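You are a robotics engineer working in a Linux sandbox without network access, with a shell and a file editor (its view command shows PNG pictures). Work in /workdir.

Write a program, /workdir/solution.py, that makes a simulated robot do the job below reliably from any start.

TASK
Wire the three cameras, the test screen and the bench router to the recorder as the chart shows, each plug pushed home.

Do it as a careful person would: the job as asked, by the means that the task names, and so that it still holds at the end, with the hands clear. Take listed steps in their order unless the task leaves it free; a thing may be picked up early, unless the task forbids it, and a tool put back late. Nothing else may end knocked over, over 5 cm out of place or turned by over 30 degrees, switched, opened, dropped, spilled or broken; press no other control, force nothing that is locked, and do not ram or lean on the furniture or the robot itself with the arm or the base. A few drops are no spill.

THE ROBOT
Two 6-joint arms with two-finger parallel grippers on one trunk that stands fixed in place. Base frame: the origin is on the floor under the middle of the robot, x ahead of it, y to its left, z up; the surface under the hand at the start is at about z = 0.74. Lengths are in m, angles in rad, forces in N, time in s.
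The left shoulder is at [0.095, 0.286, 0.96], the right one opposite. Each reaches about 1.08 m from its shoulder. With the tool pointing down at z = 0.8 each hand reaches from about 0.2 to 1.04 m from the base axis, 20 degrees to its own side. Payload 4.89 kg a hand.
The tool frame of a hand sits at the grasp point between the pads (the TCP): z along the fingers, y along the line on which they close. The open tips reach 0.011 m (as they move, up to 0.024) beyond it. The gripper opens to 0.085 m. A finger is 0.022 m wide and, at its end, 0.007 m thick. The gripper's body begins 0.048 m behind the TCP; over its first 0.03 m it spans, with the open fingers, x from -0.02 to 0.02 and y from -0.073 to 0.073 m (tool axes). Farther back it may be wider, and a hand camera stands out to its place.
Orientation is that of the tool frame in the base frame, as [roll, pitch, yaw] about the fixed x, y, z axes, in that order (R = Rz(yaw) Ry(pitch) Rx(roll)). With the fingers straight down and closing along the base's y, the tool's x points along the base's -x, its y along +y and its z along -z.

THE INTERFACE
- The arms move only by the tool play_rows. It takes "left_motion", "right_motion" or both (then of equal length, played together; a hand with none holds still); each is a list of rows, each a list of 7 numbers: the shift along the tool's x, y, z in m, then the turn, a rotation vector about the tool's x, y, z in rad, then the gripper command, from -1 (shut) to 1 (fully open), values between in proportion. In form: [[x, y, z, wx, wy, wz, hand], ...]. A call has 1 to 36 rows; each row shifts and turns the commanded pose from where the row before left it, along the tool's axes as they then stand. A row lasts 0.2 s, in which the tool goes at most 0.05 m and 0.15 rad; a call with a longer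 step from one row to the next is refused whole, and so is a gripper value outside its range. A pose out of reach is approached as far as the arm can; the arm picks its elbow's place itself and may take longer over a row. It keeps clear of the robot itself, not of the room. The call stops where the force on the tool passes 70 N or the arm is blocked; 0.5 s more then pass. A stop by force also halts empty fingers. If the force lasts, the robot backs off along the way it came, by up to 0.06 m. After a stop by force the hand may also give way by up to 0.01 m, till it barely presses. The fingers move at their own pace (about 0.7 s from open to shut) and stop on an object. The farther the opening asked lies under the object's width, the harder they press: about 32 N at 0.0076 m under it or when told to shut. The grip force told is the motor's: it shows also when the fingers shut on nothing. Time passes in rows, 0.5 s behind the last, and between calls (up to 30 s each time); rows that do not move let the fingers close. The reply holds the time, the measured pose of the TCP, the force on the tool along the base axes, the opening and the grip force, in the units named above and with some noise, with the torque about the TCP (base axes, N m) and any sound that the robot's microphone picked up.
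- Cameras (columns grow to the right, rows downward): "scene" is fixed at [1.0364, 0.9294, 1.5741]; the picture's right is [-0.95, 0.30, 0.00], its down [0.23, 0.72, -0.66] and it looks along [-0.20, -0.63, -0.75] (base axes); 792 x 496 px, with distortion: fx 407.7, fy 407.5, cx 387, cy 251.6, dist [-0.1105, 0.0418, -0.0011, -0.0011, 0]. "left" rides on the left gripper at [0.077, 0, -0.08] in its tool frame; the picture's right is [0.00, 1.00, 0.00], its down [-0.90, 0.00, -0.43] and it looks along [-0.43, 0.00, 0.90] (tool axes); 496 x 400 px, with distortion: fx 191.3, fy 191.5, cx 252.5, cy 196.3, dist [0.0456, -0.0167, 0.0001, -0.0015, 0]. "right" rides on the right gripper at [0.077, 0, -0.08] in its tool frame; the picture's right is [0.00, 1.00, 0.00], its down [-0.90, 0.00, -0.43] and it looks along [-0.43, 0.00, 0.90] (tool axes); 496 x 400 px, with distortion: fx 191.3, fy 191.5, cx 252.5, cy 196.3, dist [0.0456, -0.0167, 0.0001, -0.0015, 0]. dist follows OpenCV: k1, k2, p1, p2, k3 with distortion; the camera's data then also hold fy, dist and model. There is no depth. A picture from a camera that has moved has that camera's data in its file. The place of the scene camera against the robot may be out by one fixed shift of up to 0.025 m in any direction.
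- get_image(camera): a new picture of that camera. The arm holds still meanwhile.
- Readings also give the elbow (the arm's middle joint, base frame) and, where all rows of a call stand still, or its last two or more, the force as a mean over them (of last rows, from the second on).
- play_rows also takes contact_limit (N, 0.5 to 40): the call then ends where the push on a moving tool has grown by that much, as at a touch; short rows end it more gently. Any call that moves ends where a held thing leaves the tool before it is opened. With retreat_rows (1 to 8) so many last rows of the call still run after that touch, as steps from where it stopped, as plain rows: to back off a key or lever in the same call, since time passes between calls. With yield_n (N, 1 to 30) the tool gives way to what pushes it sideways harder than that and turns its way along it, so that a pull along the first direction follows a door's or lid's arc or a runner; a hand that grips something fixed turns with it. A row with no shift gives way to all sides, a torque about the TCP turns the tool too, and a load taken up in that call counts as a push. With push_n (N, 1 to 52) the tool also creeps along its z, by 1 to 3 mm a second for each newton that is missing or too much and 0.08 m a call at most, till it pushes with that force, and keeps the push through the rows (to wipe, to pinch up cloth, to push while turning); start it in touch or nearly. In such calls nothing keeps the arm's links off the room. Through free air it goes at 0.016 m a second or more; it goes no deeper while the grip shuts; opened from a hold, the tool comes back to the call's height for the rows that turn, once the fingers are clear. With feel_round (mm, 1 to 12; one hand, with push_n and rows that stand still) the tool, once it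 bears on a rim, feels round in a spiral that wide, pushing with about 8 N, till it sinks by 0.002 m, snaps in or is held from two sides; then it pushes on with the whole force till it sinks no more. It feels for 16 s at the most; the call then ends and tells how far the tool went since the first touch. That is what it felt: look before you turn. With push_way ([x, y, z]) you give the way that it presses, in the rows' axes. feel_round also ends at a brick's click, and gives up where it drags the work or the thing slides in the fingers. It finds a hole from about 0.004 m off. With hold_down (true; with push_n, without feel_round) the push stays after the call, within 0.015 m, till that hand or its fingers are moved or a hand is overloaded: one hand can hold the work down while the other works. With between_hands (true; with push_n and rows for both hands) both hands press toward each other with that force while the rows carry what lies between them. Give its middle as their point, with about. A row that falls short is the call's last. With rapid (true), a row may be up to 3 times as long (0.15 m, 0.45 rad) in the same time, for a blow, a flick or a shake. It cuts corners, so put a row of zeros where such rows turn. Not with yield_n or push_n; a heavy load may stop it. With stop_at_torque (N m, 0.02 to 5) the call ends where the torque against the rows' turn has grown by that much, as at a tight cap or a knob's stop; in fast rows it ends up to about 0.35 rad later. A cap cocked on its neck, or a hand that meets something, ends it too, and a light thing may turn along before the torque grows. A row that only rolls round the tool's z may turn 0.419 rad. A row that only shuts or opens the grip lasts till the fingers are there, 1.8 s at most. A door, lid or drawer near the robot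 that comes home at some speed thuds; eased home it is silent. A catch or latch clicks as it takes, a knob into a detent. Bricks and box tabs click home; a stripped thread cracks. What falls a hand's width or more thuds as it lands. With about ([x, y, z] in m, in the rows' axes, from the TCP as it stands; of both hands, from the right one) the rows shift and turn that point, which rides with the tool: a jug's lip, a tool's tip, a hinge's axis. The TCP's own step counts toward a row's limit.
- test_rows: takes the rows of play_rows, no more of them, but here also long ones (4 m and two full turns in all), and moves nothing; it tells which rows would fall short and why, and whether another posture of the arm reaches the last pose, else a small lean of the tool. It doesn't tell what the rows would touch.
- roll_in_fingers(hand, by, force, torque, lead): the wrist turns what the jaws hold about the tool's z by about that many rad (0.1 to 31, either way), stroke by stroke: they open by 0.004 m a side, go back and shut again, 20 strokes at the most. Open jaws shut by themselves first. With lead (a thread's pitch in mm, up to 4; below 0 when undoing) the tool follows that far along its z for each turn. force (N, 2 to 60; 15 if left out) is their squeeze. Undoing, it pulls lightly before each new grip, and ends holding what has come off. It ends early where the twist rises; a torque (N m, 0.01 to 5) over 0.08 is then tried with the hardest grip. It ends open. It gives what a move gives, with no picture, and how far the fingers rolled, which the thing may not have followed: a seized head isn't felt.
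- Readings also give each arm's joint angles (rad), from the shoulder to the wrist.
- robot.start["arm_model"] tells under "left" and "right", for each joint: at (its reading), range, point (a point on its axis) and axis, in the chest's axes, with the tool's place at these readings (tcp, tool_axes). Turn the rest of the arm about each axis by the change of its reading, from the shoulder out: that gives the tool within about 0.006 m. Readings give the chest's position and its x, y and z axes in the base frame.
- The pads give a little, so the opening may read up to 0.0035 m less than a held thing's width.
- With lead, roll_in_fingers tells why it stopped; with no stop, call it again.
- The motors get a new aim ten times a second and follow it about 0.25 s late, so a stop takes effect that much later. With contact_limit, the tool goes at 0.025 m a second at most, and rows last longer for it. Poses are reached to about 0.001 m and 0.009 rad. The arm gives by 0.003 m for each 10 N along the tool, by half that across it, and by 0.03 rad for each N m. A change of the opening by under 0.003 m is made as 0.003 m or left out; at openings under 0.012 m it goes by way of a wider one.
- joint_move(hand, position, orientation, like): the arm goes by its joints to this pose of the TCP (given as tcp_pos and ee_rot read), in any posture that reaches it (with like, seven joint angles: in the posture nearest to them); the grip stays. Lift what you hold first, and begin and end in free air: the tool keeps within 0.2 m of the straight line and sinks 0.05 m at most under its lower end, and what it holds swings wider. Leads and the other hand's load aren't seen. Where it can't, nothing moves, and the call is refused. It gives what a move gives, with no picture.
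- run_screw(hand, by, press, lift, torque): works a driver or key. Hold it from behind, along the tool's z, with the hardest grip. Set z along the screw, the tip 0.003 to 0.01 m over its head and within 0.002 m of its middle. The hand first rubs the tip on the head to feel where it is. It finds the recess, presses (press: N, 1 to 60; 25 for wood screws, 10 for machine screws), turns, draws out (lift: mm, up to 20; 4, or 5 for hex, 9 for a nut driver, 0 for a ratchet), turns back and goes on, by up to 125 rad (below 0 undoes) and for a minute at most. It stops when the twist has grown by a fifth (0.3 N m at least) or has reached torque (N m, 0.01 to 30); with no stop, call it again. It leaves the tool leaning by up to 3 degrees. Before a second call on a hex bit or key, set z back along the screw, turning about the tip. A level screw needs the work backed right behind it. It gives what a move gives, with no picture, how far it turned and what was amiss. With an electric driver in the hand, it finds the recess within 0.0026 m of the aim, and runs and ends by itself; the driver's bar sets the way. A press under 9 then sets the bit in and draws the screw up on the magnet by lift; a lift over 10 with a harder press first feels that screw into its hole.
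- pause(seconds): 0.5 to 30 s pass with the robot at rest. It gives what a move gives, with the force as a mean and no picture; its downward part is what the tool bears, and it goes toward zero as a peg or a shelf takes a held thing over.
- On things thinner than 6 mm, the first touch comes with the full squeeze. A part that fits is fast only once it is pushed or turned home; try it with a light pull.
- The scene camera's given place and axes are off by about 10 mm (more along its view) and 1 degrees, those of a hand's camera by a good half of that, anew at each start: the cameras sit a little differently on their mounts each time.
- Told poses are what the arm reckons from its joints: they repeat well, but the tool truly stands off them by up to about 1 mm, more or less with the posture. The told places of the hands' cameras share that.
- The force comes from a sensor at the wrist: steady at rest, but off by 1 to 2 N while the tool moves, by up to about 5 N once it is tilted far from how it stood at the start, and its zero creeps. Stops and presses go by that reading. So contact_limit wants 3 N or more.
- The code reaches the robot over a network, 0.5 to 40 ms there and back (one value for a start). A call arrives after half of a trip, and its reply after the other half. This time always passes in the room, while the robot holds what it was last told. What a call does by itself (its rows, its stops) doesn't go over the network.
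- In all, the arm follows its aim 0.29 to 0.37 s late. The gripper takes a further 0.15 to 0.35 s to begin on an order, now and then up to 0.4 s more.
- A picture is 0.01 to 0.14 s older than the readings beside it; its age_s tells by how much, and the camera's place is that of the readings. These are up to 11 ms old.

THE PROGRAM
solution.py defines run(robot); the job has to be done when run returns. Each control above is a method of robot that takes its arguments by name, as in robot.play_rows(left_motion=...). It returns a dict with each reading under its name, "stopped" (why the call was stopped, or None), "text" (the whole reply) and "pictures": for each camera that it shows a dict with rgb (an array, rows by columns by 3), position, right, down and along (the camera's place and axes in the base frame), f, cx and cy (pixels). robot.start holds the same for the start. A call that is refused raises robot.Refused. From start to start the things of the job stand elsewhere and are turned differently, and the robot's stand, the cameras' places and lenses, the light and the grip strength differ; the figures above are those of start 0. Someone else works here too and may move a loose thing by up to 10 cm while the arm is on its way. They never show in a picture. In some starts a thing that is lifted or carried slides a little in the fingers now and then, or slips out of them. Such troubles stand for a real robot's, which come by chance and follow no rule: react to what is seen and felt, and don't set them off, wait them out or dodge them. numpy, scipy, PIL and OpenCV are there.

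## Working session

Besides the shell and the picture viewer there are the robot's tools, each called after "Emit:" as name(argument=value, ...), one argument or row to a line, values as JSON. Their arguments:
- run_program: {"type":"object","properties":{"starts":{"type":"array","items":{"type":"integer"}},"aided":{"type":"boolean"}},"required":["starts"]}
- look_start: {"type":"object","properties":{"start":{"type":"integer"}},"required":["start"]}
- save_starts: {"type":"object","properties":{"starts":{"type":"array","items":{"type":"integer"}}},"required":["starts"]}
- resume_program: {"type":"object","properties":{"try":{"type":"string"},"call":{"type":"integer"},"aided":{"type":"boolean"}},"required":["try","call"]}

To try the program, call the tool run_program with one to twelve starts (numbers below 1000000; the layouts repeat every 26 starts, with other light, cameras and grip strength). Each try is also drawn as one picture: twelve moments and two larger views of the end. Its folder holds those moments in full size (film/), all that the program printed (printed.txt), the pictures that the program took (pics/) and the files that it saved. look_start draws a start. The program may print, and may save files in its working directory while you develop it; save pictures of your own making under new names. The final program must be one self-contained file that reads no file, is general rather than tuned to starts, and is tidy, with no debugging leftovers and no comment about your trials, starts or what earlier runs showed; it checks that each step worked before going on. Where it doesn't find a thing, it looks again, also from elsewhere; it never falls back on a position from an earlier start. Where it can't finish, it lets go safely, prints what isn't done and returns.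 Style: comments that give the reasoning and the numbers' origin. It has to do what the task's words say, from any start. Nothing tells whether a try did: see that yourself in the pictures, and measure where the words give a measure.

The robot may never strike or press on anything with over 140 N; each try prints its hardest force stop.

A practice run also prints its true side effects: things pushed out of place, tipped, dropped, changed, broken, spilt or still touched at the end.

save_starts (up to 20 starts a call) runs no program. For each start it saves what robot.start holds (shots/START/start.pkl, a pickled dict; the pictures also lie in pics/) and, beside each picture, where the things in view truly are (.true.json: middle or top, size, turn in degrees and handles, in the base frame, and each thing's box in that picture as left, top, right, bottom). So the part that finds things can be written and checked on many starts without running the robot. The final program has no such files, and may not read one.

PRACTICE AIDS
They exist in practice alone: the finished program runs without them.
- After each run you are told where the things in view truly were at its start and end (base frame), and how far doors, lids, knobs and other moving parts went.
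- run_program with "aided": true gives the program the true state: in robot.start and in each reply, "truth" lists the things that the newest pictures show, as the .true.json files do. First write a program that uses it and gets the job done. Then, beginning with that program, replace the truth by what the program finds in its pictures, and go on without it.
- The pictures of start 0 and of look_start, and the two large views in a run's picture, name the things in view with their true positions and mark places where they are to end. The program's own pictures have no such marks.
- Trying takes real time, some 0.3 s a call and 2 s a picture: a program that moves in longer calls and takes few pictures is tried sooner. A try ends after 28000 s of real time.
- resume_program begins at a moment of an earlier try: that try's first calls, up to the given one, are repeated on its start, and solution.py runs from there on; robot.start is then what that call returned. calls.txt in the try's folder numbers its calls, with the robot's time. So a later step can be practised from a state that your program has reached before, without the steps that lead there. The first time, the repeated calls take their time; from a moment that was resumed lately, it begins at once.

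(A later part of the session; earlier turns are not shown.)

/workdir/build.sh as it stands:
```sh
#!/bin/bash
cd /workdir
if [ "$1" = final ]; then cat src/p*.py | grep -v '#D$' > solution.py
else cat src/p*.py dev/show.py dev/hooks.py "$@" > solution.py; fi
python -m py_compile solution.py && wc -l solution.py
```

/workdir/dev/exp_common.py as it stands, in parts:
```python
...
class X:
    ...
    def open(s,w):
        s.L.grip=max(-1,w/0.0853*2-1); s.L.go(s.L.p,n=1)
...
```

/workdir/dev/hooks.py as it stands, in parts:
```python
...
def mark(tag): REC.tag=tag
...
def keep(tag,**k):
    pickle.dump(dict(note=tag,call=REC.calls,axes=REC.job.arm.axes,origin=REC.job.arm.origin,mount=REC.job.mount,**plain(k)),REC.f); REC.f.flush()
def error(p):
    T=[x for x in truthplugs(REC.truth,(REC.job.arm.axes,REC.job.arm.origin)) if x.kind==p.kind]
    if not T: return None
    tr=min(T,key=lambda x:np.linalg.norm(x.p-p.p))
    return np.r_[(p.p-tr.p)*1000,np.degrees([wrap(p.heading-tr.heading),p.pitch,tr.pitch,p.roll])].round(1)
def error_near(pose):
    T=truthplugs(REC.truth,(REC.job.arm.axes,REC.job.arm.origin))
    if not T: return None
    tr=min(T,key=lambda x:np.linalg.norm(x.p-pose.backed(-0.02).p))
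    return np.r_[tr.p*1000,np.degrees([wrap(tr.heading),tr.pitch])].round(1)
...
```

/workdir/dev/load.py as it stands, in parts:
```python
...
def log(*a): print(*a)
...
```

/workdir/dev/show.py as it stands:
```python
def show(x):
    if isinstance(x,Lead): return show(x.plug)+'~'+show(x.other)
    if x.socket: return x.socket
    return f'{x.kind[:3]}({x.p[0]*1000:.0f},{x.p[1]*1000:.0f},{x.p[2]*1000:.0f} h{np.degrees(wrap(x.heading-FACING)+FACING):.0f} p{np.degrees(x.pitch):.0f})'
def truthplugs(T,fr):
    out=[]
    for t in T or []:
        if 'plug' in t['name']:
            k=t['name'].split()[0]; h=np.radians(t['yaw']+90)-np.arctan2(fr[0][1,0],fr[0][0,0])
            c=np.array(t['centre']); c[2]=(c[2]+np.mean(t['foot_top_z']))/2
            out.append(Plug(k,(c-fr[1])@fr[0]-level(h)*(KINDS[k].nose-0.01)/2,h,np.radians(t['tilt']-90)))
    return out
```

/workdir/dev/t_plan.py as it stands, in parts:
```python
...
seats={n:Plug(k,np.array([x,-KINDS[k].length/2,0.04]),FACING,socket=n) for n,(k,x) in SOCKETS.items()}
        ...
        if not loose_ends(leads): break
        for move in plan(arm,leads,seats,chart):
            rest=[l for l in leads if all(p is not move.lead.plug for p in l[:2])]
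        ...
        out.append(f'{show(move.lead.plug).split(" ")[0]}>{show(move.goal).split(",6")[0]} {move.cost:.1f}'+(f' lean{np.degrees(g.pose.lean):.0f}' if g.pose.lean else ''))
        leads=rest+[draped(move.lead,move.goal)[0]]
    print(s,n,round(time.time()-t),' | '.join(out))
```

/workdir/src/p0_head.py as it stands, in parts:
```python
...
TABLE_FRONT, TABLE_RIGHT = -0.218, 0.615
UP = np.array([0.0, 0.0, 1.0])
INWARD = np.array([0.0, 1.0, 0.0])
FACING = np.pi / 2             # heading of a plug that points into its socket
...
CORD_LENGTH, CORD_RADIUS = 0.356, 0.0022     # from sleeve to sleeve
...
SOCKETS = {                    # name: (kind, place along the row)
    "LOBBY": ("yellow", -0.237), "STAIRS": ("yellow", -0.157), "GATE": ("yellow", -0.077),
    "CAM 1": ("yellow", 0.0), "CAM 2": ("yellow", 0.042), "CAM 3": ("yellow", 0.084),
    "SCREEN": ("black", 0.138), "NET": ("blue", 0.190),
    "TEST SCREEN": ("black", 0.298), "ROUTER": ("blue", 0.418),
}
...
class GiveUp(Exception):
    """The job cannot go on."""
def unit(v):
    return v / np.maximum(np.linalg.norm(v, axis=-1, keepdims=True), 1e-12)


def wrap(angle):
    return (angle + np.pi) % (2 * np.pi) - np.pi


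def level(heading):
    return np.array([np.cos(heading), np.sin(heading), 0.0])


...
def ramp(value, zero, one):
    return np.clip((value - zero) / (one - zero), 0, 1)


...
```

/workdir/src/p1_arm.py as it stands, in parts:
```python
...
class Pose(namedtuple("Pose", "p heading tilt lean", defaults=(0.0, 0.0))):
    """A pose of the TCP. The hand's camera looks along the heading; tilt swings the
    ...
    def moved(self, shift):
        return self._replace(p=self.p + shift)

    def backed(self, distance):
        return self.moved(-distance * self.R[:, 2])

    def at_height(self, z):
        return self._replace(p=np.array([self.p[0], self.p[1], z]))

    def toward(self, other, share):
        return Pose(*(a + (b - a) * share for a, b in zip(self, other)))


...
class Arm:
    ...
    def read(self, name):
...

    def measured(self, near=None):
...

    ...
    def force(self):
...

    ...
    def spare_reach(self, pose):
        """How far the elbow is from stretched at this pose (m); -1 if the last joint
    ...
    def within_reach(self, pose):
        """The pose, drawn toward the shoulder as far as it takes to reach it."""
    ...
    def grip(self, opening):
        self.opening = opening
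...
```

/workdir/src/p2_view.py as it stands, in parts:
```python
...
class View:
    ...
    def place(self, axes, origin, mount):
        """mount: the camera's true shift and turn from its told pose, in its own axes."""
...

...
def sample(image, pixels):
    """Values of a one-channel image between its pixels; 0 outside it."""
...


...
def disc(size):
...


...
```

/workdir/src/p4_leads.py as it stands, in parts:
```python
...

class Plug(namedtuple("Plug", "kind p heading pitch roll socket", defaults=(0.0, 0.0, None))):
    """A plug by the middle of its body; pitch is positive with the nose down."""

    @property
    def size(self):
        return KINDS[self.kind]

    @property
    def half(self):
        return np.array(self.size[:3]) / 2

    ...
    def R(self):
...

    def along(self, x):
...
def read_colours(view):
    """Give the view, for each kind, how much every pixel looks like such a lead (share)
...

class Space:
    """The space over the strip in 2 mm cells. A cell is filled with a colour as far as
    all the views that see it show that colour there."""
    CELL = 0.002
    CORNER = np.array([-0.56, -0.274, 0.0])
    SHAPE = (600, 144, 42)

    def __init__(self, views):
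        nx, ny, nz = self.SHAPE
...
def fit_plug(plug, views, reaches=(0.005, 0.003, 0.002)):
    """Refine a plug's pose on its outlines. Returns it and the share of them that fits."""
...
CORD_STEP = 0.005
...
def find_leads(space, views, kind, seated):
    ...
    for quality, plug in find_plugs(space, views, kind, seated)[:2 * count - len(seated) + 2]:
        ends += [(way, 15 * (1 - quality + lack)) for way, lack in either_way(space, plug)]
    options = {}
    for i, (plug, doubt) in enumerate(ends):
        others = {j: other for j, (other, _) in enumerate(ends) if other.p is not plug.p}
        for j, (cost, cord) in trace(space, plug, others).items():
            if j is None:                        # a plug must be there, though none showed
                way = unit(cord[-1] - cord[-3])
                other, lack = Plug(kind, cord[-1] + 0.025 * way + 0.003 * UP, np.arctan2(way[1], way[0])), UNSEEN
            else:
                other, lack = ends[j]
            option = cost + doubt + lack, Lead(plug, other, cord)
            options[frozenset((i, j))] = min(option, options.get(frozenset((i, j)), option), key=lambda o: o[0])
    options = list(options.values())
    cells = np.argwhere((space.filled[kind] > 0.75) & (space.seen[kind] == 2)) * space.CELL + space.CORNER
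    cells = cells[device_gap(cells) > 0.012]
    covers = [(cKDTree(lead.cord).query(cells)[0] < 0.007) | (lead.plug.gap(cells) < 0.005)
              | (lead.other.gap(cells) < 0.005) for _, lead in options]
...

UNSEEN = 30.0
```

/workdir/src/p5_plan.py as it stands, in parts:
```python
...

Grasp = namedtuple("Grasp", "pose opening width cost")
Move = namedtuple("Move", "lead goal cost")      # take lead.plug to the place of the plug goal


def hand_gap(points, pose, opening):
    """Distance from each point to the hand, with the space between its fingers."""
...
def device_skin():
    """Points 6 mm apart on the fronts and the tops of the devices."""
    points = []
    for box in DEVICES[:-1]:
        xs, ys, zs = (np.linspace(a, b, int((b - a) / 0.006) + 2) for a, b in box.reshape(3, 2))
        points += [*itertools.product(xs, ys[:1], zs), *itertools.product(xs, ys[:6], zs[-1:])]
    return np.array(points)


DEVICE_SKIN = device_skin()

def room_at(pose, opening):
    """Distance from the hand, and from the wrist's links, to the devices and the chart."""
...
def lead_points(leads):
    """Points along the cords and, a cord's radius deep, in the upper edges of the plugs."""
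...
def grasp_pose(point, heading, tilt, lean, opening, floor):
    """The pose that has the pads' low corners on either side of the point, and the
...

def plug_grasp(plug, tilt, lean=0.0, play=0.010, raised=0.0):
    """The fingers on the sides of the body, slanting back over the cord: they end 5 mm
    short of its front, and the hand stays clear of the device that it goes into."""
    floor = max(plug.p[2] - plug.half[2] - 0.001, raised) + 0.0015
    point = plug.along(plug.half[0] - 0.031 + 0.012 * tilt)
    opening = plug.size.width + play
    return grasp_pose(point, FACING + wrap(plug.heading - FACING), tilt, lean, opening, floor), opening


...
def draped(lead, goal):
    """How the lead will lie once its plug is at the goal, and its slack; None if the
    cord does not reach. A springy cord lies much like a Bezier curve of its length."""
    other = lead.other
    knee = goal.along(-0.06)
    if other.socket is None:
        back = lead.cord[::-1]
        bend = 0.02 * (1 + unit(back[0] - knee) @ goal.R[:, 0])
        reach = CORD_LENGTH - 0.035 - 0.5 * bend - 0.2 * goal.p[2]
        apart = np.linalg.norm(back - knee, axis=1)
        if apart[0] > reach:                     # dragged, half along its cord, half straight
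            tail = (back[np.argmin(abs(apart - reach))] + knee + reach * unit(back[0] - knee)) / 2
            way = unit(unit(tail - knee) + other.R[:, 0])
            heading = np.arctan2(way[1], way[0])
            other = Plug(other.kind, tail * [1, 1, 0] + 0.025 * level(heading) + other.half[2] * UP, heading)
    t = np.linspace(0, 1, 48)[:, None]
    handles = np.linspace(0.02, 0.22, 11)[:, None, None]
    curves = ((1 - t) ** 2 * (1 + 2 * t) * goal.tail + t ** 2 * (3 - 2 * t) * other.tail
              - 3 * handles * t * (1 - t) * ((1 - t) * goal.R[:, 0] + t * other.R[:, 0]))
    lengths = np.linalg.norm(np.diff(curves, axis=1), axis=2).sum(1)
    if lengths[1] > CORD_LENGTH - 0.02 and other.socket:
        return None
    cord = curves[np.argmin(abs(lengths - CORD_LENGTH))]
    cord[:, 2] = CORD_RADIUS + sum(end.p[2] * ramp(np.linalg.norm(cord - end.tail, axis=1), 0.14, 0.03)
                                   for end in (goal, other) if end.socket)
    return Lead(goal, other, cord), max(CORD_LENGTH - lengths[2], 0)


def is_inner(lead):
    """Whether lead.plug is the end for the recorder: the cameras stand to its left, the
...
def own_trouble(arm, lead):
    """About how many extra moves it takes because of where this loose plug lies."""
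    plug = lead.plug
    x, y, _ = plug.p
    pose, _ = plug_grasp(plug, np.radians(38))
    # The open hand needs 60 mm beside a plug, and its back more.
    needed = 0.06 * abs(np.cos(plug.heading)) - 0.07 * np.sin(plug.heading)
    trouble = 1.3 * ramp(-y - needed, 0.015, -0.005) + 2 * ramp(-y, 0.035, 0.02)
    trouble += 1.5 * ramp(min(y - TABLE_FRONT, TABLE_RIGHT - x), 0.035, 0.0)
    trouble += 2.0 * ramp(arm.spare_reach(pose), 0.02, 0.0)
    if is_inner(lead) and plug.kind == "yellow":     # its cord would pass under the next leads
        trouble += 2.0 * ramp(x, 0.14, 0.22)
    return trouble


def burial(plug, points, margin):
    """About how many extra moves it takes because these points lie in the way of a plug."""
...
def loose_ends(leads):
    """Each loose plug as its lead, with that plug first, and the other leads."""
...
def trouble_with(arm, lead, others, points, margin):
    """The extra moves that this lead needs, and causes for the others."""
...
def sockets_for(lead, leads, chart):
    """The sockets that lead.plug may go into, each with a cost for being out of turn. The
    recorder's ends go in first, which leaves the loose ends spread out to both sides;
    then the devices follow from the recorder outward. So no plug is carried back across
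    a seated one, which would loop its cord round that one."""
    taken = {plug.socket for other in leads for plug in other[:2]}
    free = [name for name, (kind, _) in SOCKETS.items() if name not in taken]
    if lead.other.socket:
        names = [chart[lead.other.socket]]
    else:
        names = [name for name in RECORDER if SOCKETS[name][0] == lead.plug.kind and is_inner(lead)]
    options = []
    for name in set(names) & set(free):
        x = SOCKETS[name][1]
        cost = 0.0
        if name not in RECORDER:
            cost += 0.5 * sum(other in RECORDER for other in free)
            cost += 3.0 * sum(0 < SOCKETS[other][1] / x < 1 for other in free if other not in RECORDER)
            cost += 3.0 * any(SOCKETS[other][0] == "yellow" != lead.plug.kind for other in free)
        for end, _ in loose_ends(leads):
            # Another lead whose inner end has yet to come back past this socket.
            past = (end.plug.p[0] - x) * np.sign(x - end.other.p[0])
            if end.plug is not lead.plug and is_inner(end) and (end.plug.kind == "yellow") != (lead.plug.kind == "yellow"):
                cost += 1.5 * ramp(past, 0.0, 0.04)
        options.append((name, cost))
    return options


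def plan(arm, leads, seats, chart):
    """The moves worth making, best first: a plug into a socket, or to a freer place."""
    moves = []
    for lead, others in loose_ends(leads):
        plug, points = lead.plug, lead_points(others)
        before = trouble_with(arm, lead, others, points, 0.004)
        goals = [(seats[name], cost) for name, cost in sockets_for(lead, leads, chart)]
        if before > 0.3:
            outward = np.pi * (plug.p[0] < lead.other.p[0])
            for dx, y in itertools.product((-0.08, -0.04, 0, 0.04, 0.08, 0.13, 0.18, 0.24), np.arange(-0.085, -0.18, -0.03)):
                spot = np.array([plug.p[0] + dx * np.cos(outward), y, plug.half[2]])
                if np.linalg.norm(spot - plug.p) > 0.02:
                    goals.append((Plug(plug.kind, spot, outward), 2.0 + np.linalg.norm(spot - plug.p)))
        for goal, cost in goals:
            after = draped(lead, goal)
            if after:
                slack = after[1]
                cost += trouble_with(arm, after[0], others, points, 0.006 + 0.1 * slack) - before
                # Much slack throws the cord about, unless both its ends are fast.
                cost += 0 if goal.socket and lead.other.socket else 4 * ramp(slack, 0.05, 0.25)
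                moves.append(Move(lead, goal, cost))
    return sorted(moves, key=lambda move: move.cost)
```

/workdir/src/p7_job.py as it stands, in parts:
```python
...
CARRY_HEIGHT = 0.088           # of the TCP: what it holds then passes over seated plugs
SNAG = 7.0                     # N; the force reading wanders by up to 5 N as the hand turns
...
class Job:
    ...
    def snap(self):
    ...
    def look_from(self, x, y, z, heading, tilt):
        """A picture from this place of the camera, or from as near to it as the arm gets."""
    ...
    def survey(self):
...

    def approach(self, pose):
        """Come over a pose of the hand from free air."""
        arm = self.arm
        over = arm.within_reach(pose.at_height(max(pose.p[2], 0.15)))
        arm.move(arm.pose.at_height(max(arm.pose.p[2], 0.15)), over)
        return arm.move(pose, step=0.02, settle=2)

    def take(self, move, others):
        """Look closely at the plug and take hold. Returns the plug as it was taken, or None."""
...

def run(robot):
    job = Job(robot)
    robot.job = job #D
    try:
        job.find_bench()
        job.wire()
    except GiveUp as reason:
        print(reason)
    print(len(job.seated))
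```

```bash
cd /workdir && python - <<'E'
s=open('src/p5_plan.py').read()
s=s.replace('''Grasp = namedtuple("Grasp", "pose opening width cost")
Move = namedtuple("Move", "lead goal cost")      # take lead.plug to the place of the plug goal
''','''# A grasp's plug is the one taken or, for a hold on the cord, where that plug would lie
# if the cord ran straight from the fingers. Its use is "push", "shift" or "cord".
Grasp = namedtuple("Grasp", "pose opening plug use cost")
Move = namedtuple("Move", "lead goal grasp cost")    # bring lead.plug to where goal lies
''')
a=s.index('def plug_grasp'); b=s.index('    t = np.linspace(0, 1, 48)')
s=s[:a]+'''def plug_grasp(plug, tilt, lean=0, play=0.010, raised=0.0):
    """The fingers on the sides of the body, slanting back over the cord: they end 5 mm
    short of its front, and the hand stays clear of the device that it goes into."""
    # Only pads that lie flat on most of the body bear the push into a socket.
    square = tilt >= 15 and not lean and not raised and abs(plug.pitch) < 0.2 and plug.sure
    cost = abs(tilt - 25) / 80 if square else abs(tilt - 10) / 80 + (lean / 22) ** 2 + 8 * raised * (tilt + 10)
    tilt, lean, opening = np.radians(tilt), np.radians(lean), plug.size.width + play
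    floor = max(plug.p[2] - plug.half[2] - 0.001, raised) + 0.0015
    pose = grasp_pose(plug.along(plug.half[0] - 0.031 + 0.012 * tilt), near_facing(plug.heading), tilt, lean, opening, floor)
    return Grasp(pose, opening, plug, "push" if square else "shift", cost + 50 * (0.01 - play) + 2 * (not plug.sure))


def cord_grasp(lead, k, turn, tilt):
    """The fingers on the cord's point k, turned off its line by so many degrees."""
    way = lead.cord[k - 2] - lead.cord[k + 2]
    heading, turn, point = np.arctan2(way[1], way[0]), np.radians(turn), lead.cord[k]
    opening = 0.014 + 0.012 * abs(np.sin(turn))
    pose = grasp_pose(point - 0.006 * level(heading + turn), near_facing(heading + turn), np.radians(tilt),
                      0.0, opening, max(point[2] - 0.008, 0.0))
    raised = max(point[2] - 0.008, 0.0) + lead.plug.half[2] - point[2]
    plug = Plug(lead.plug.kind, point + (0.025 + k * CORD_STEP) * level(heading) + raised * UP, heading)
    cost = 0.9 + 9 * k * CORD_STEP + abs(np.sin(turn)) + tilt / 150 + 0.1 * (np.cos(turn) < 0)
    return Grasp(pose, opening, plug, "cord", cost)


def all_grasps(lead):
    # Leaning lifts one fingertip, which must not pass over the plug's upper edge.
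    leans = [lean for lean in (0, -9, 9, -17, 17) if lead.plug.size.width * abs(lean) < 0.24]
    for option in itertools.product((5, 15, 25, 32, 38, 43), leans, (0.010, 0.006), (0.0, 0.004)):
        yield plug_grasp(lead.plug, *option)
    for option in itertools.product(range(3, len(lead.cord) - 14, 2), (0, -20, 20, -40, 40, 180, 150, 210), (5, 25, 40)):
        yield cord_grasp(lead, *option)


def clear_grasps(arm, lead, others, failures):
    """The best ways to take hold of lead.plug or its cord that keep clear of the devices
    and of the other leads' points. What has failed nearby counts against them."""
    found = []
    for grasp in sorted(all_grasps(lead), key=lambda option: option.cost):
        if sum(other.cost < grasp.cost for other in found if other.use == grasp.use) >= 10:
            continue
        near = others[abs(others - grasp.pose.p).max(1) < 0.17]
        # A cord on the table at most gets nudged; one in the air could catch on the hand.
        margin = CORD_RADIUS + 0.004 * ramp(near[:, 2], 0.012, 0.02) + 0.001 * (grasp.use == "cord")
        foreign = (hand_gap(near, grasp.pose, grasp.opening) - margin).min(initial=1)
        if foreign < 0 or arm.spare_reach(grasp.pose) < 0.004:
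            continue
        room = room_at(grasp.pose, grasp.opening)
        if room > 0.002:
            failed = sum(np.linalg.norm(other.pose.p - grasp.pose.p) < 0.015 for other in failures if other.use == grasp.use)
            cost = grasp.cost + 0.4 * ramp(foreign, 0.005, 0) + 0.4 * ramp(room, 0.008, 0.002) + 1.5 * failed ** 2
            found.append(grasp._replace(cost=cost))
    return sorted(found, key=lambda option: option.cost)


def carried(pose, plug, goal):
    """Where the hand that took the plug at this pose has to be for it to lie at the goal."""
    turn = near_facing(goal.heading) - near_facing(plug.heading)
    there = Pose(goal.p, pose.heading + turn, pose.tilt + (plug.pitch if goal.socket else 0), pose.lean)
    return there.moved(there.R @ ((pose.p - plug.p) @ pose.R))


def draped(lead, goal):
    """How the lead will lie once its plug is at the goal, and its slack; None if the
    cord does not reach. The cord is so stiff that a loose far end is pulled or pushed
    to keep 0.31 m from the first bend, and it lies much like a Bezier curve."""
    other = lead.other
    if other.socket is None:
        knee = goal.along(-0.06) * [1, 1, 0]
        reach = 0.31 - (0.025 * ramp(other.p[1], -0.15, -0.05) if goal.socket else 0)
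        way = unit(other.tail - knee)
        shift = min(reach - np.linalg.norm(other.tail - knee), 0.1)
        way = unit(way + other.R[:, 0])
        heading = np.arctan2(way[1], way[0])
        other = Plug(other.kind, other.p + shift * level(heading), other.heading if goal.socket else heading)
'''+s[b:]
a=s.index('def plan(')
s=s[:a]+'''def plan(arm, leads, seats, chart, failures):
    """The best next move, or None: a plug into a socket, or to a freer place. Its cost is
    counted in moves: those that it adds, less those that it spares later on."""
    moves = []
    for lead, others in loose_ends(leads):
        plug, points = lead.plug, lead_points(others)
        grasps = clear_grasps(arm, lead, points, failures)
        before = trouble_with(arm, lead, others, points, 0.004)
        if not any(grasp.use == "push" for grasp in grasps):
            before += max(1.3 - own_trouble(arm, lead) - burial(plug, points, 0.004), 0.3)
        goals = [(seats[name], cost) for name, cost in sockets_for(lead, leads, chart)]
        outward = np.pi * (is_inner(lead) != (plug.kind == "yellow"))
        for dx, y in itertools.product((-0.08, -0.04, 0, 0.04, 0.08, 0.13, 0.18, 0.24), (-0.085, -0.113, -0.141, -0.17)):
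            spot = np.array([min(plug.p[0] + dx * np.cos(outward), TABLE_RIGHT - 0.05), y, plug.half[2]])
            if np.linalg.norm(spot - plug.p) > 0.02:
                goals.append((Plug(plug.kind, spot, outward), 2.0 + np.linalg.norm(spot - plug.p)))
        for goal, cost in goals:
            after, slack = draped(lead, goal)
            if after and table_margin(after.other.p) > min(table_margin(lead.other.p), 0.015) - 0.002:
                cost += trouble_with(arm, after, others, points, 0.006 + 0.1 * slack) - before
                # Much slack throws the cord about, unless both its ends are fast.
                cost += 0 if goal.socket and lead.other.socket else 4 * ramp(slack, 0.05, 0.25)
                grasp = next((grasp for grasp in grasps if serves(arm, grasp, goal)), None)
                if grasp:
                    moves.append(Move(lead, goal, grasp, cost + grasp.cost))
    return min(moves, key=lambda move: move.cost, default=None)


def serves(arm, grasp, goal):
    """Whether the hand can bring the plug to the goal in this grasp."""
    if goal.socket and grasp.use != "push":
        return False
    there = carried(grasp.pose, grasp.plug, goal)
    return arm.spare_reach(there) > 0.004 and (goal.socket or room_at(there, grasp.opening) > 0.004)


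'''
s=s.replace('''    if lengths[1] > CORD_LENGTH - 0.02 and other.socket:
        return None
''','''    if lengths[1] > CORD_LENGTH - 0.01 and other.socket:
        return None, 0.0
''')
s=s.replace("ramp(min(y - TABLE_FRONT, TABLE_RIGHT - x), 0.035, 0.0)","ramp(table_margin(plug.p), 0.035, 0.0)")
s=s.replace("    pose, _ = plug_grasp(plug, np.radians(38))\n","").replace("arm.spare_reach(pose), 0.02","arm.spare_reach(plug_grasp(plug, 38).pose), 0.02")
s=s.replace("3.0 * sum(0 <","5.0 * sum(0 <").replace("3.0 * any(","5.0 * any(")
s=s.replace('''    return np.array(points)


DEVICE_SKIN''','''        if box[4] == 0:                          # the steel foot that it is screwed down by
            points += itertools.product(xs.mean() + np.array([-0.009, 0, 0.009]), (-0.019, -0.01), [0.003])
    return np.array(points)


DEVICE_SKIN''')
open('src/p5_plan.py','w').write(s)

s=open('src/p0_head.py').read()
s=s.replace('''def level(heading):''','''def near_facing(heading):
    """The same heading within half a turn of FACING, as the wrist's last joint needs it."""
    return FACING + wrap(heading - FACING)


def level(heading):''')
s+='''def table_margin(point):
    return min(point[1] - TABLE_FRONT, TABLE_RIGHT - point[0])


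'''
open('src/p0_head.py','w').write(s)

s=open('src/p4_leads.py').read()
s=s.replace('"kind p heading pitch roll socket", defaults=(0.0, 0.0, None)','"kind p heading pitch roll socket sure", defaults=(0.0, 0.0, None, True)')
s=s.replace('''    """A plug by the middle of its body; pitch is positive with the nose down."""''','''    """A plug by the middle of its body; pitch is positive with the nose down. It is not
    sure if it was only inferred from where its cord ends."""''')
s=s.replace("""                other, lack = Plug(kind, cord[-1] + 0.025 * way + 0.003 * UP, np.arctan2(way[1], way[0])), UNSEEN
""","""                other = Plug(kind, cord[-1] + 0.025 * way + 0.003 * UP, np.arctan2(way[1], way[0]), sure=False)
                lack = 30.0
""").replace("UNSEEN = 30.0\n\n","")
open('src/p4_leads.py','w').write(s)

s=open('src/p7_job.py').read()
a=s.index('    def approach('); b=s.index('def run(robot)')
s=s[:a]+'''    def take(self, move):
        """Look closely and take hold. Returns the grasp as it came out, or None."""
        arm, grasp, lead = self.arm, move.grasp, move.lead
        mark('close') #D
        x, y, _ = grasp.pose.backed(-0.02).p
        views = [read_colours(self.look_from(x, min(y - 0.07, -0.15), 0.175, 90, 10))]
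        hover = grasp.pose.backed(0.06)
        arm.opening = grasp.opening
        arm.move(arm.pose.at_height(0.15), arm.within_reach(hover.at_height(0.15)))
        arm.move(hover, guard=SNAG, settle=2)
        views.append(read_colours(self.snap()))
        # Someone may have moved the lead since the survey.
        line = np.vstack([lead.plug.along(np.linspace(-0.01, 0.01, 5)), lead.cord])
        line = line[np.linalg.norm(line - grasp.pose.p, axis=1) < 0.05]
        log('  there', [round(colour_along(view, lead.plug.kind, line), 2) for view in views]) #D
        if colour_along(views[-1], lead.plug.kind, line) < 0.5:
            return None
        if grasp.use != "cord":
            plug, quality = fit_plug(grasp.plug, views)
            log('  close', round(quality, 2), show(plug), 'error', error(plug)) #D
            if quality < 0.3 or np.linalg.norm(plug.p - grasp.plug.p) > 0.006:
                return None
            pose = carried(grasp.pose, grasp.plug, plug).at_height(grasp.pose.p[2])
            grasp = grasp._replace(pose=pose, plug=plug)
        arm.move(grasp.pose.backed(0.02), guard=4.0, settle=1)
        arm.move(grasp.pose, guard=4.0, settle=1)
        if np.linalg.norm(arm.measured().p - grasp.pose.p) > (0.003 if grasp.use == "cord" else 0.005):
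            return None
        arm.grip(0.0)
        pose, plug = arm.measured(), grasp.plug
        if grasp.use == "cord":
            return grasp._replace(pose=pose) if 0.0008 < arm.width < 0.008 else None
        if abs(arm.width - plug.size.width) > (0.0012 if move.goal.socket else 0.0035):
            return None
        # The fingers have centred the plug between them and turned it their way.
        across = pose.R[:, 1]
        plug = plug._replace(p=plug.p - ((plug.p - pose.p) @ across) * across, heading=pose.heading)
        return grasp._replace(pose=pose, plug=plug)

    def let_go(self, opening):
        arm = self.arm
        arm.grip(opening)
        arm.move(arm.measured().backed(0.05), guard=SNAG)
        arm.move(arm.within_reach(arm.pose.at_height(0.16)), guard=SNAG)

    def carry(self, pose, turned_by=1.0):
        """Take what the hand holds to over this pose; False if it snagged or fell."""
        arm = self.arm
        start = arm.measured().backed(0.025)
        lifted, over = start.at_height(CARRY_HEIGHT), pose.at_height(CARRY_HEIGHT)
        lifted = lifted.moved(np.clip(over.p - lifted.p, -0.02, 0.02))
        lifted.p[1] = min(lifted.p[1], -0.06)
        midway = over._replace(p=lifted.toward(over, turned_by).p)
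        path = [start, arm.within_reach(lifted), arm.within_reach(midway), over]
        return arm.move(*path, guard=SNAG) and arm.width > 0.0008

    def insert(self, home):
        """Push the held plug in till it clicks. home is the hand's pose then."""
        arm = self.arm
        front = home.moved(-0.018 * INWARD)
        arm.move(front.moved(-0.01 * INWARD), front, guard=SNAG, settle=1)
        arm.move(front, settle=2)
        mark('front'); self.snap(); log('  front', error_near(front)) #D
        free = arm.force[1]
        clicked = False
        for depth in np.arange(-0.014, 0.016, 0.002):
            arm.move(home.moved(depth * INWARD), pressing=True)
            clicked |= "snap" in arm.reply["text"]
            if free - arm.force[1] > (15 if clicked else 33):
                break
        arm.move(arm.measured(), pressing=True)
        return clicked

    def make(self, move):
        """Carry out a move; False if it did not come off. The hand ends empty and clear."""
        arm, goal = self.arm, move.goal
        grasp = self.take(move)
        if not grasp:
            self.let_go(move.grasp.opening)
            return False
        mark('held'); self.snap(); log('  held', error(grasp.plug)) #D
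        there = carried(grasp.pose, grasp.plug, goal)
        if goal.socket:
            # Turning early lets the slack of a closing loop bulge away from the devices.
            done = self.carry(there.moved(-0.04 * INWARD), 0.4 if move.lead.other.socket else 1.0) and self.insert(there)
            self.seated |= {goal.socket} if done else set()
        else:
            done = self.carry(there)
        if not done and arm.width > 0.0008:
            there = grasp.pose
            if goal.socket and arm.pose.p[2] < CARRY_HEIGHT - 0.01:
                arm.move(arm.measured().moved(-0.025 * INWARD), step=0.005)
            self.carry(there)
        if not (done and goal.socket) and arm.width > 0.0008:
            arm.move(arm.pose.at_height(there.p[2] + 0.001), guard=4.0)
        self.let_go(max(arm.width + 0.008, 0.013))
        return done

    def wire(self):
        failures = []
        for _ in range(24):
            leads = self.survey()
            if len(self.seated) == len(SOCKETS):
                return
            move = plan(self.arm, leads, self.seats, self.chart, failures)
            if not move:
                raise GiveUp("no move")
            log('MOVE', _, show(move.lead.plug), '->', show(move.goal), round(move.cost, 2), move.grasp.use, np.degrees(move.grasp.pose[1:]).round(), (move.grasp.pose.p * 1000).round(), round(move.grasp.cost, 2)); keep('move', move=move) #D
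            if not self.make(move):
                log('  FAILED') #D
                failures.append(move.grasp)


'''+s[b:]
s=s.replace("    print(len(job.seated))\n","    print(len(job.seated))\n")
open('src/p7_job.py','w').write(s)
s=open('src/p4_leads.py').read()
s=s.replace('''class Space:''','''def colour_along(view, kind, points):
    """How much of the kind's colour the view shows at those of the points that it sees."""
    pixels = view.pixels(points)
    clear = sample(view.clear, pixels)
    return clear @ sample(cv2.dilate(view.share[kind], disc(3)), pixels) / max(clear.sum(), 1)


class Space:''')
open('src/p4_leads.py','w').write(s)
s=open('dev/t_plan.py').read()
a=s.index("        for move in plan"); b=s.index("        leads=rest+")
s=s[:a]+'''        move=plan(arm,leads,seats,chart,[])
        if not move: out.append('STUCK'); break
        g=move.grasp; rest=[l for l in leads if all(p is not move.lead.plug for p in l[:2])]
        out.append(f'{show(move.lead.plug).split(" ")[0]}>{show(move.goal).split(",6")[0]} {move.cost:.1f}'+(f' {g.use} {g.cost:.1f}' if g.use!='push' else ''))
'''+s[b:]
open('dev/t_plan.py','w').write(s)
E
rm runs/006*/leads.pkl; python dev/t_plan.py 0 1 16 19 24; ./build.sh
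```

```text
0 24 8 yel(15,-129,7>CAM 2 -2.6 | yel(-49,-86,6>yel(-289,-170 -2.8 shift 0.4 | yel(96,-89,7>CAM 1 -1.0 | yel(136,-135,7>CAM 3 -0.2 | bla(166,-84,6>SCREEN 0.0 | blu(138,-181,7>NET -0.3 | yel(-318,-175,6>GATE 0.0 | yel(-226,-56,6>STAIRS -0.0 | yel(-282,-109,6>yel(-282,-85 2.0 | yel(-282,-85,6>yel(-282,-113 2.0 | yel(-282,-113,6>yel(-282,-85 2.0 | yel(-282,-85,6>yel(-282,-113 2.0 | yel(-282,-113,6>yel(-282,-85 2.0 | yel(-282,-85,6>yel(-282,-113 2.0 | yel(-282,-113,6>yel(-282,-85 2.0 | yel(-282,-85,6>yel(-282,-113 2.0 | yel(-282,-113,6>yel(-282,-85 2.0 | yel(-282,-85,6>yel(-282,-113 2.0 | yel(-282,-113,6>yel(-282,-85 2.0 | yel(-282,-85,6>yel(-282,-113 2.0 | yel(-282,-113,6>yel(-282,-85 2.0 | yel(-282,-85,6>yel(-282,-113 2.0 | yel(-282,-113,6>yel(-282,-85 2.0 | yel(-282,-85,6>yel(-282,-113 2.0 | yel(-282,-113,6>yel(-282,-85 2.0
1 13 7 yel(187,-36,7>yel(107,-113 -2.1 shift 0.7 | bla(173,-89,6>SCREEN 0.2 | blu(151,-151,7>NET -0.2 | yel(-336,-72,6>yel(-416,-141 0.2 | yel(-32,-56,7>CAM 1 -0.3 | yel(107,-113,6>CAM 2 0.7 | yel(-267,-46,7>yel(-307,-85 0.6 shift 0.2 | yel(23,-144,7>CAM 3 0.8 | yel(-327,-134,6>GATE -0.7 | yel(-240,-161,7>STAIRS 0.0 | yel(-307,-85,6>LOBBY 0.0 | bla(461,-102,6>TEST SCREEN 0.0 | blu(508,-176,8>ROUTER 0.0
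16 19 12 yel(-123,-21,8>yel(-253,-113 -2.1 shift 1.0 | blu(171,-169,6>NET -0.2 | yel(139,-71,7>CAM 1 0.2 | bla(431,-28,6>bla(431,-85 1.5 cord 2.2 | yel(107,-116,7>yel(147,-113 1.9 | yel(-360,-177,8>yel(-320,-170 1.9 cord 1.2 | yel(-243,-58,7>yel(-243,-85 1.9 | yel(150,-113,6>yel(70,-113 1.9 | bla(431,-85,6>bla(431,-113 2.0 | bla(431,-113,6>bla(471,-113 1.9 | yel(70,-113,6>CAM 2 0.2 | bla(83,-44,6>bla(83,-85 0.9 shift 0.3 | bla(83,-85,6>SCREEN 0.0 | yel(75,-159,7>CAM 3 0.0 | yel(-322,-119,6>GATE 0.0 | yel(-240,-160,6>STAIRS 0.0 | yel(-275,-81,6>LOBBY 0.0 | bla(462,-112,6>TEST SCREEN 0.0 | blu(508,-175,7>ROUTER 0.0
19 13 7 yel(200,-44,7>yel(120,-85 -4.9 shift 0.9 | yel(14,-185,6>CAM 1 -0.3 | blu(155,-157,8>NET 0.0 | yel(120,-85,6>CAM 2 0.5 | yel(-266,-40,6>yel(-306,-85 1.0 shift 0.5 | bla(95,-30,10>bla(95,-85 1.7 cord 2.1 | bla(95,-85,6>SCREEN 0.0 | yel(34,-145,7>CAM 3 0.8 | yel(-325,-130,7>GATE -0.6 | yel(-240,-163,7>STAIRS 0.0 | yel(-306,-85,6>LOBBY 0.0 | bla(456,-80,6>TEST SCREEN 0.0 | blu(516,-147,7>ROUTER 0.0
24 14 8 yel(-68,-42,7>yel(-108,-170 -0.8 shift 0.4 | yel(270,-70,6>CAM 3 0.7 | bla(64,-44,7>bla(144,-85 -0.1 cord 1.8 | yel(-26,-146,7>CAM 1 0.0 | bla(144,-85,6>SCREEN 0.1 | blu(130,-154,7>NET 0.0 | yel(25,-108,7>yel(105,-170 0.1 shift 0.2 | yel(105,-170,6>CAM 2 0.0 | yel(-320,-94,6>GATE 0.0 | yel(-205,-196,6>STAIRS -0.5 | yel(-281,-161,7>LOBBY 0.0 | bla(446,-42,6>bla(486,-85 1.1 shift 0.6 | bla(486,-85,6>TEST SCREEN 0.0 | blu(515,-145,6>ROUTER 0.0
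1296 solution.py
```

```bash
cd /workdir && python - <<'E'
s=open('src/p5_plan.py').read()
a=s.index('def plan('); b=s.index('def serves(')
s=s[:a]+'''def resting_places(lead):
    """Places to lay lead.plug down, along the row and clear of devices and table edge."""
    plug = lead.plug
    outward = np.pi * (is_inner(lead) != (plug.kind == "yellow"))
    for dx, y in itertools.product((-0.08, -0.04, 0, 0.04, 0.08, 0.13, 0.18, 0.24), (-0.085, -0.113, -0.141, -0.17)):
        spot = np.array([min(plug.p[0] + dx * np.cos(outward), TABLE_RIGHT - 0.05), y, plug.half[2]])
        if np.linalg.norm(spot - plug.p) > 0.02:
            yield Plug(plug.kind, spot, outward)


def plan(arm, leads, seats, chart, failures):
    """The best next move, or None: a plug into a socket, or to a freer place. Its cost is
    counted in moves: those that it adds, less those that it spares later on."""
    best = Move(None, None, None, np.inf)
    for lead, others in loose_ends(leads):
        plug, points = lead.plug, lead_points(others)
        grasps = clear_grasps(arm, all_grasps(lead), points, failures)
        sockets = [(seats[name], cost) for name, cost in sockets_for(lead, leads, chart)]
        places = [(goal, 2.0 + np.linalg.norm(goal.p - plug.p)) for goal in resting_places(lead)]

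        def ready(options):
            return any(serves(arm, grasp, seat) for grasp in options for seat, _ in sockets or [(None, 0)])

        before = trouble_with(arm, lead, others, points, 0.004)
        if not ready(grasps):
            before += max(1.3 - own_trouble(arm, lead) - burial(plug, points, 0.004), 0.3)
        for goal, cost in sockets + places:
            after, slack = draped(lead, goal)
            if not after or table_margin(after.other.p) < min(table_margin(lead.other.p), 0.015) - 0.002:
                continue
            change = trouble_with(arm, after, others, points, 0.006 + 0.1 * slack) - before
            # Much slack throws the cord about, unless both its ends are fast.
            cost += 0 if goal.socket and lead.other.socket else 4 * ramp(slack, 0.05, 0.25)
            grasp = cost + change < best.cost and next((g for g in grasps if serves(arm, g, goal)), None)
            if not grasp:
                continue
            if not goal.socket:
                change += 1.3 * (not ready(clear_grasps(arm, [plug_grasp(goal, tilt) for tilt in TILTS], points, [])))
                cost += 6.0 * ramp(change, -0.5, -0.2)       # a shift that frees nothing comes last
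            best = min(best, Move(lead, goal, grasp, cost + change + grasp.cost), key=lambda move: move.cost)
    return best if best.lead else None


def serves(arm, grasp, goal):
    """Whether this grasp can bring the plug to the goal; None stands for any socket."""
    if goal is None or goal.socket and grasp.use != "push":
        return grasp.use == "push"
    there = carried(grasp.pose, grasp.plug, goal)
    return arm.spare_reach(there) > 0.004 and (bool(goal.socket) or room_at(there, grasp.opening) > 0.004)


'''
s=s.replace("itertools.product((5, 15, 25, 32, 38, 43), leans","itertools.product(TILTS, leans")
s=s.replace('''# bring lead.plug to where goal lies
''','''# bring lead.plug to where goal lies
TILTS = (5, 15, 25, 32, 38, 43)                      # degrees; more tilt gives more reach
''')
s=s.replace('''def clear_grasps(arm, lead, others, failures):
    """The best ways to take hold of lead.plug or its cord that keep clear of the devices
    and of the other leads' points. What has failed nearby counts against them."""''','''def clear_grasps(arm, grasps, others, failures):
    """The best of the grasps that keep clear of the devices and of the other leads'
    points. What has failed nearby counts against them."""''')
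s=s.replace("sorted(all_grasps(lead), key=lambda option: option.cost):","sorted(grasps, key=lambda option: option.cost):")
open('src/p5_plan.py','w').write(s)
E
python dev/t_plan.py 0 16 | cut -c1-900; ./build.sh
```

```text
0 13 7 yel(15,-129,7>CAM 3 -2.6 | yel(-49,-86,6>yel(-289,-170 -1.4 shift 0.4 | bla(166,-84,6>SCREEN 0.0 | blu(138,-181,7>NET -0.3 | yel(136,-135,7>CAM 1 1.0 | yel(96,-89,7>yel(136,-141 1.4 cord 2.2 | yel(136,-141,6>CAM 2 0.0 | yel(-309,-44,6>yel(-309,-141 2.0 shift 0.4 | yel(-309,-141,6>GATE -0.2 | yel(-240,-108,6>STAIRS 0.0 | yel(-277,-172,6>LOBBY 0.1 | bla(460,-97,6>TEST SCREEN 0.0 | blu(505,-182,6>ROUTER 0.0
16 15 9 yel(-123,-21,8>yel(-253,-113 -2.1 shift 1.0 | blu(171,-169,6>NET -0.2 | yel(139,-71,7>CAM 1 0.2 | bla(431,-28,6>bla(431,-85 1.5 cord 2.2 | yel(-360,-177,8>yel(-320,-170 1.9 cord 1.2 | yel(107,-116,7>CAM 2 2.5 | bla(431,-85,6>bla(471,-85 -0.5 | bla(79,-40,6>bla(79,-85 1.2 shift 0.8 | bla(79,-85,6>SCREEN 0.0 | yel(75,-159,7>CAM 3 0.0 | yel(-322,-119,6>GATE 0.0 | yel(-240,-160,6>STAIRS 0.0 | yel(-267,-53,7>LOBBY -0.3 | bla(457,-85,6>TEST SCREEN 0.0 | blu(508,-175,7>ROUTER 0.0
1312 solution.py
```

```bash
cd /workdir && ls && wc -l src/* dev/hooks.py && cat build.sh lg.sh
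```

```text
__pycache__
build.sh
dev
lg.sh
mont.py
pics
runs
shots
solution.py
src
start0
v
   99 src/p0_head.py
  136 src/p1_arm.py
   93 src/p2_view.py
  115 src/p3_bench.py
  328 src/p4_leads.py
  275 src/p5_plan.py
  202 src/p7_job.py
   52 dev/hooks.py
 1300 total
#!/bin/bash
cd /workdir
if [ "$1" = final ]; then cat src/p*.py | grep -v '#D$' > solution.py
else cat src/p*.py dev/show.py dev/hooks.py "$@" > solution.py; fi
python -m py_compile solution.py && wc -l solution.py
#!/bin/bash
# compact log: moves, and the calls that stopped or made a noise other than a snap
grep -v '^  \(yellow\|black\|blue\|held\|front\)' runs/$1/log.txt | awk '!/^      / || (/\[.[a-zA-Z]/ && !/\[.heard: snap.\]/)' | cut -c1-${2:-210}
```

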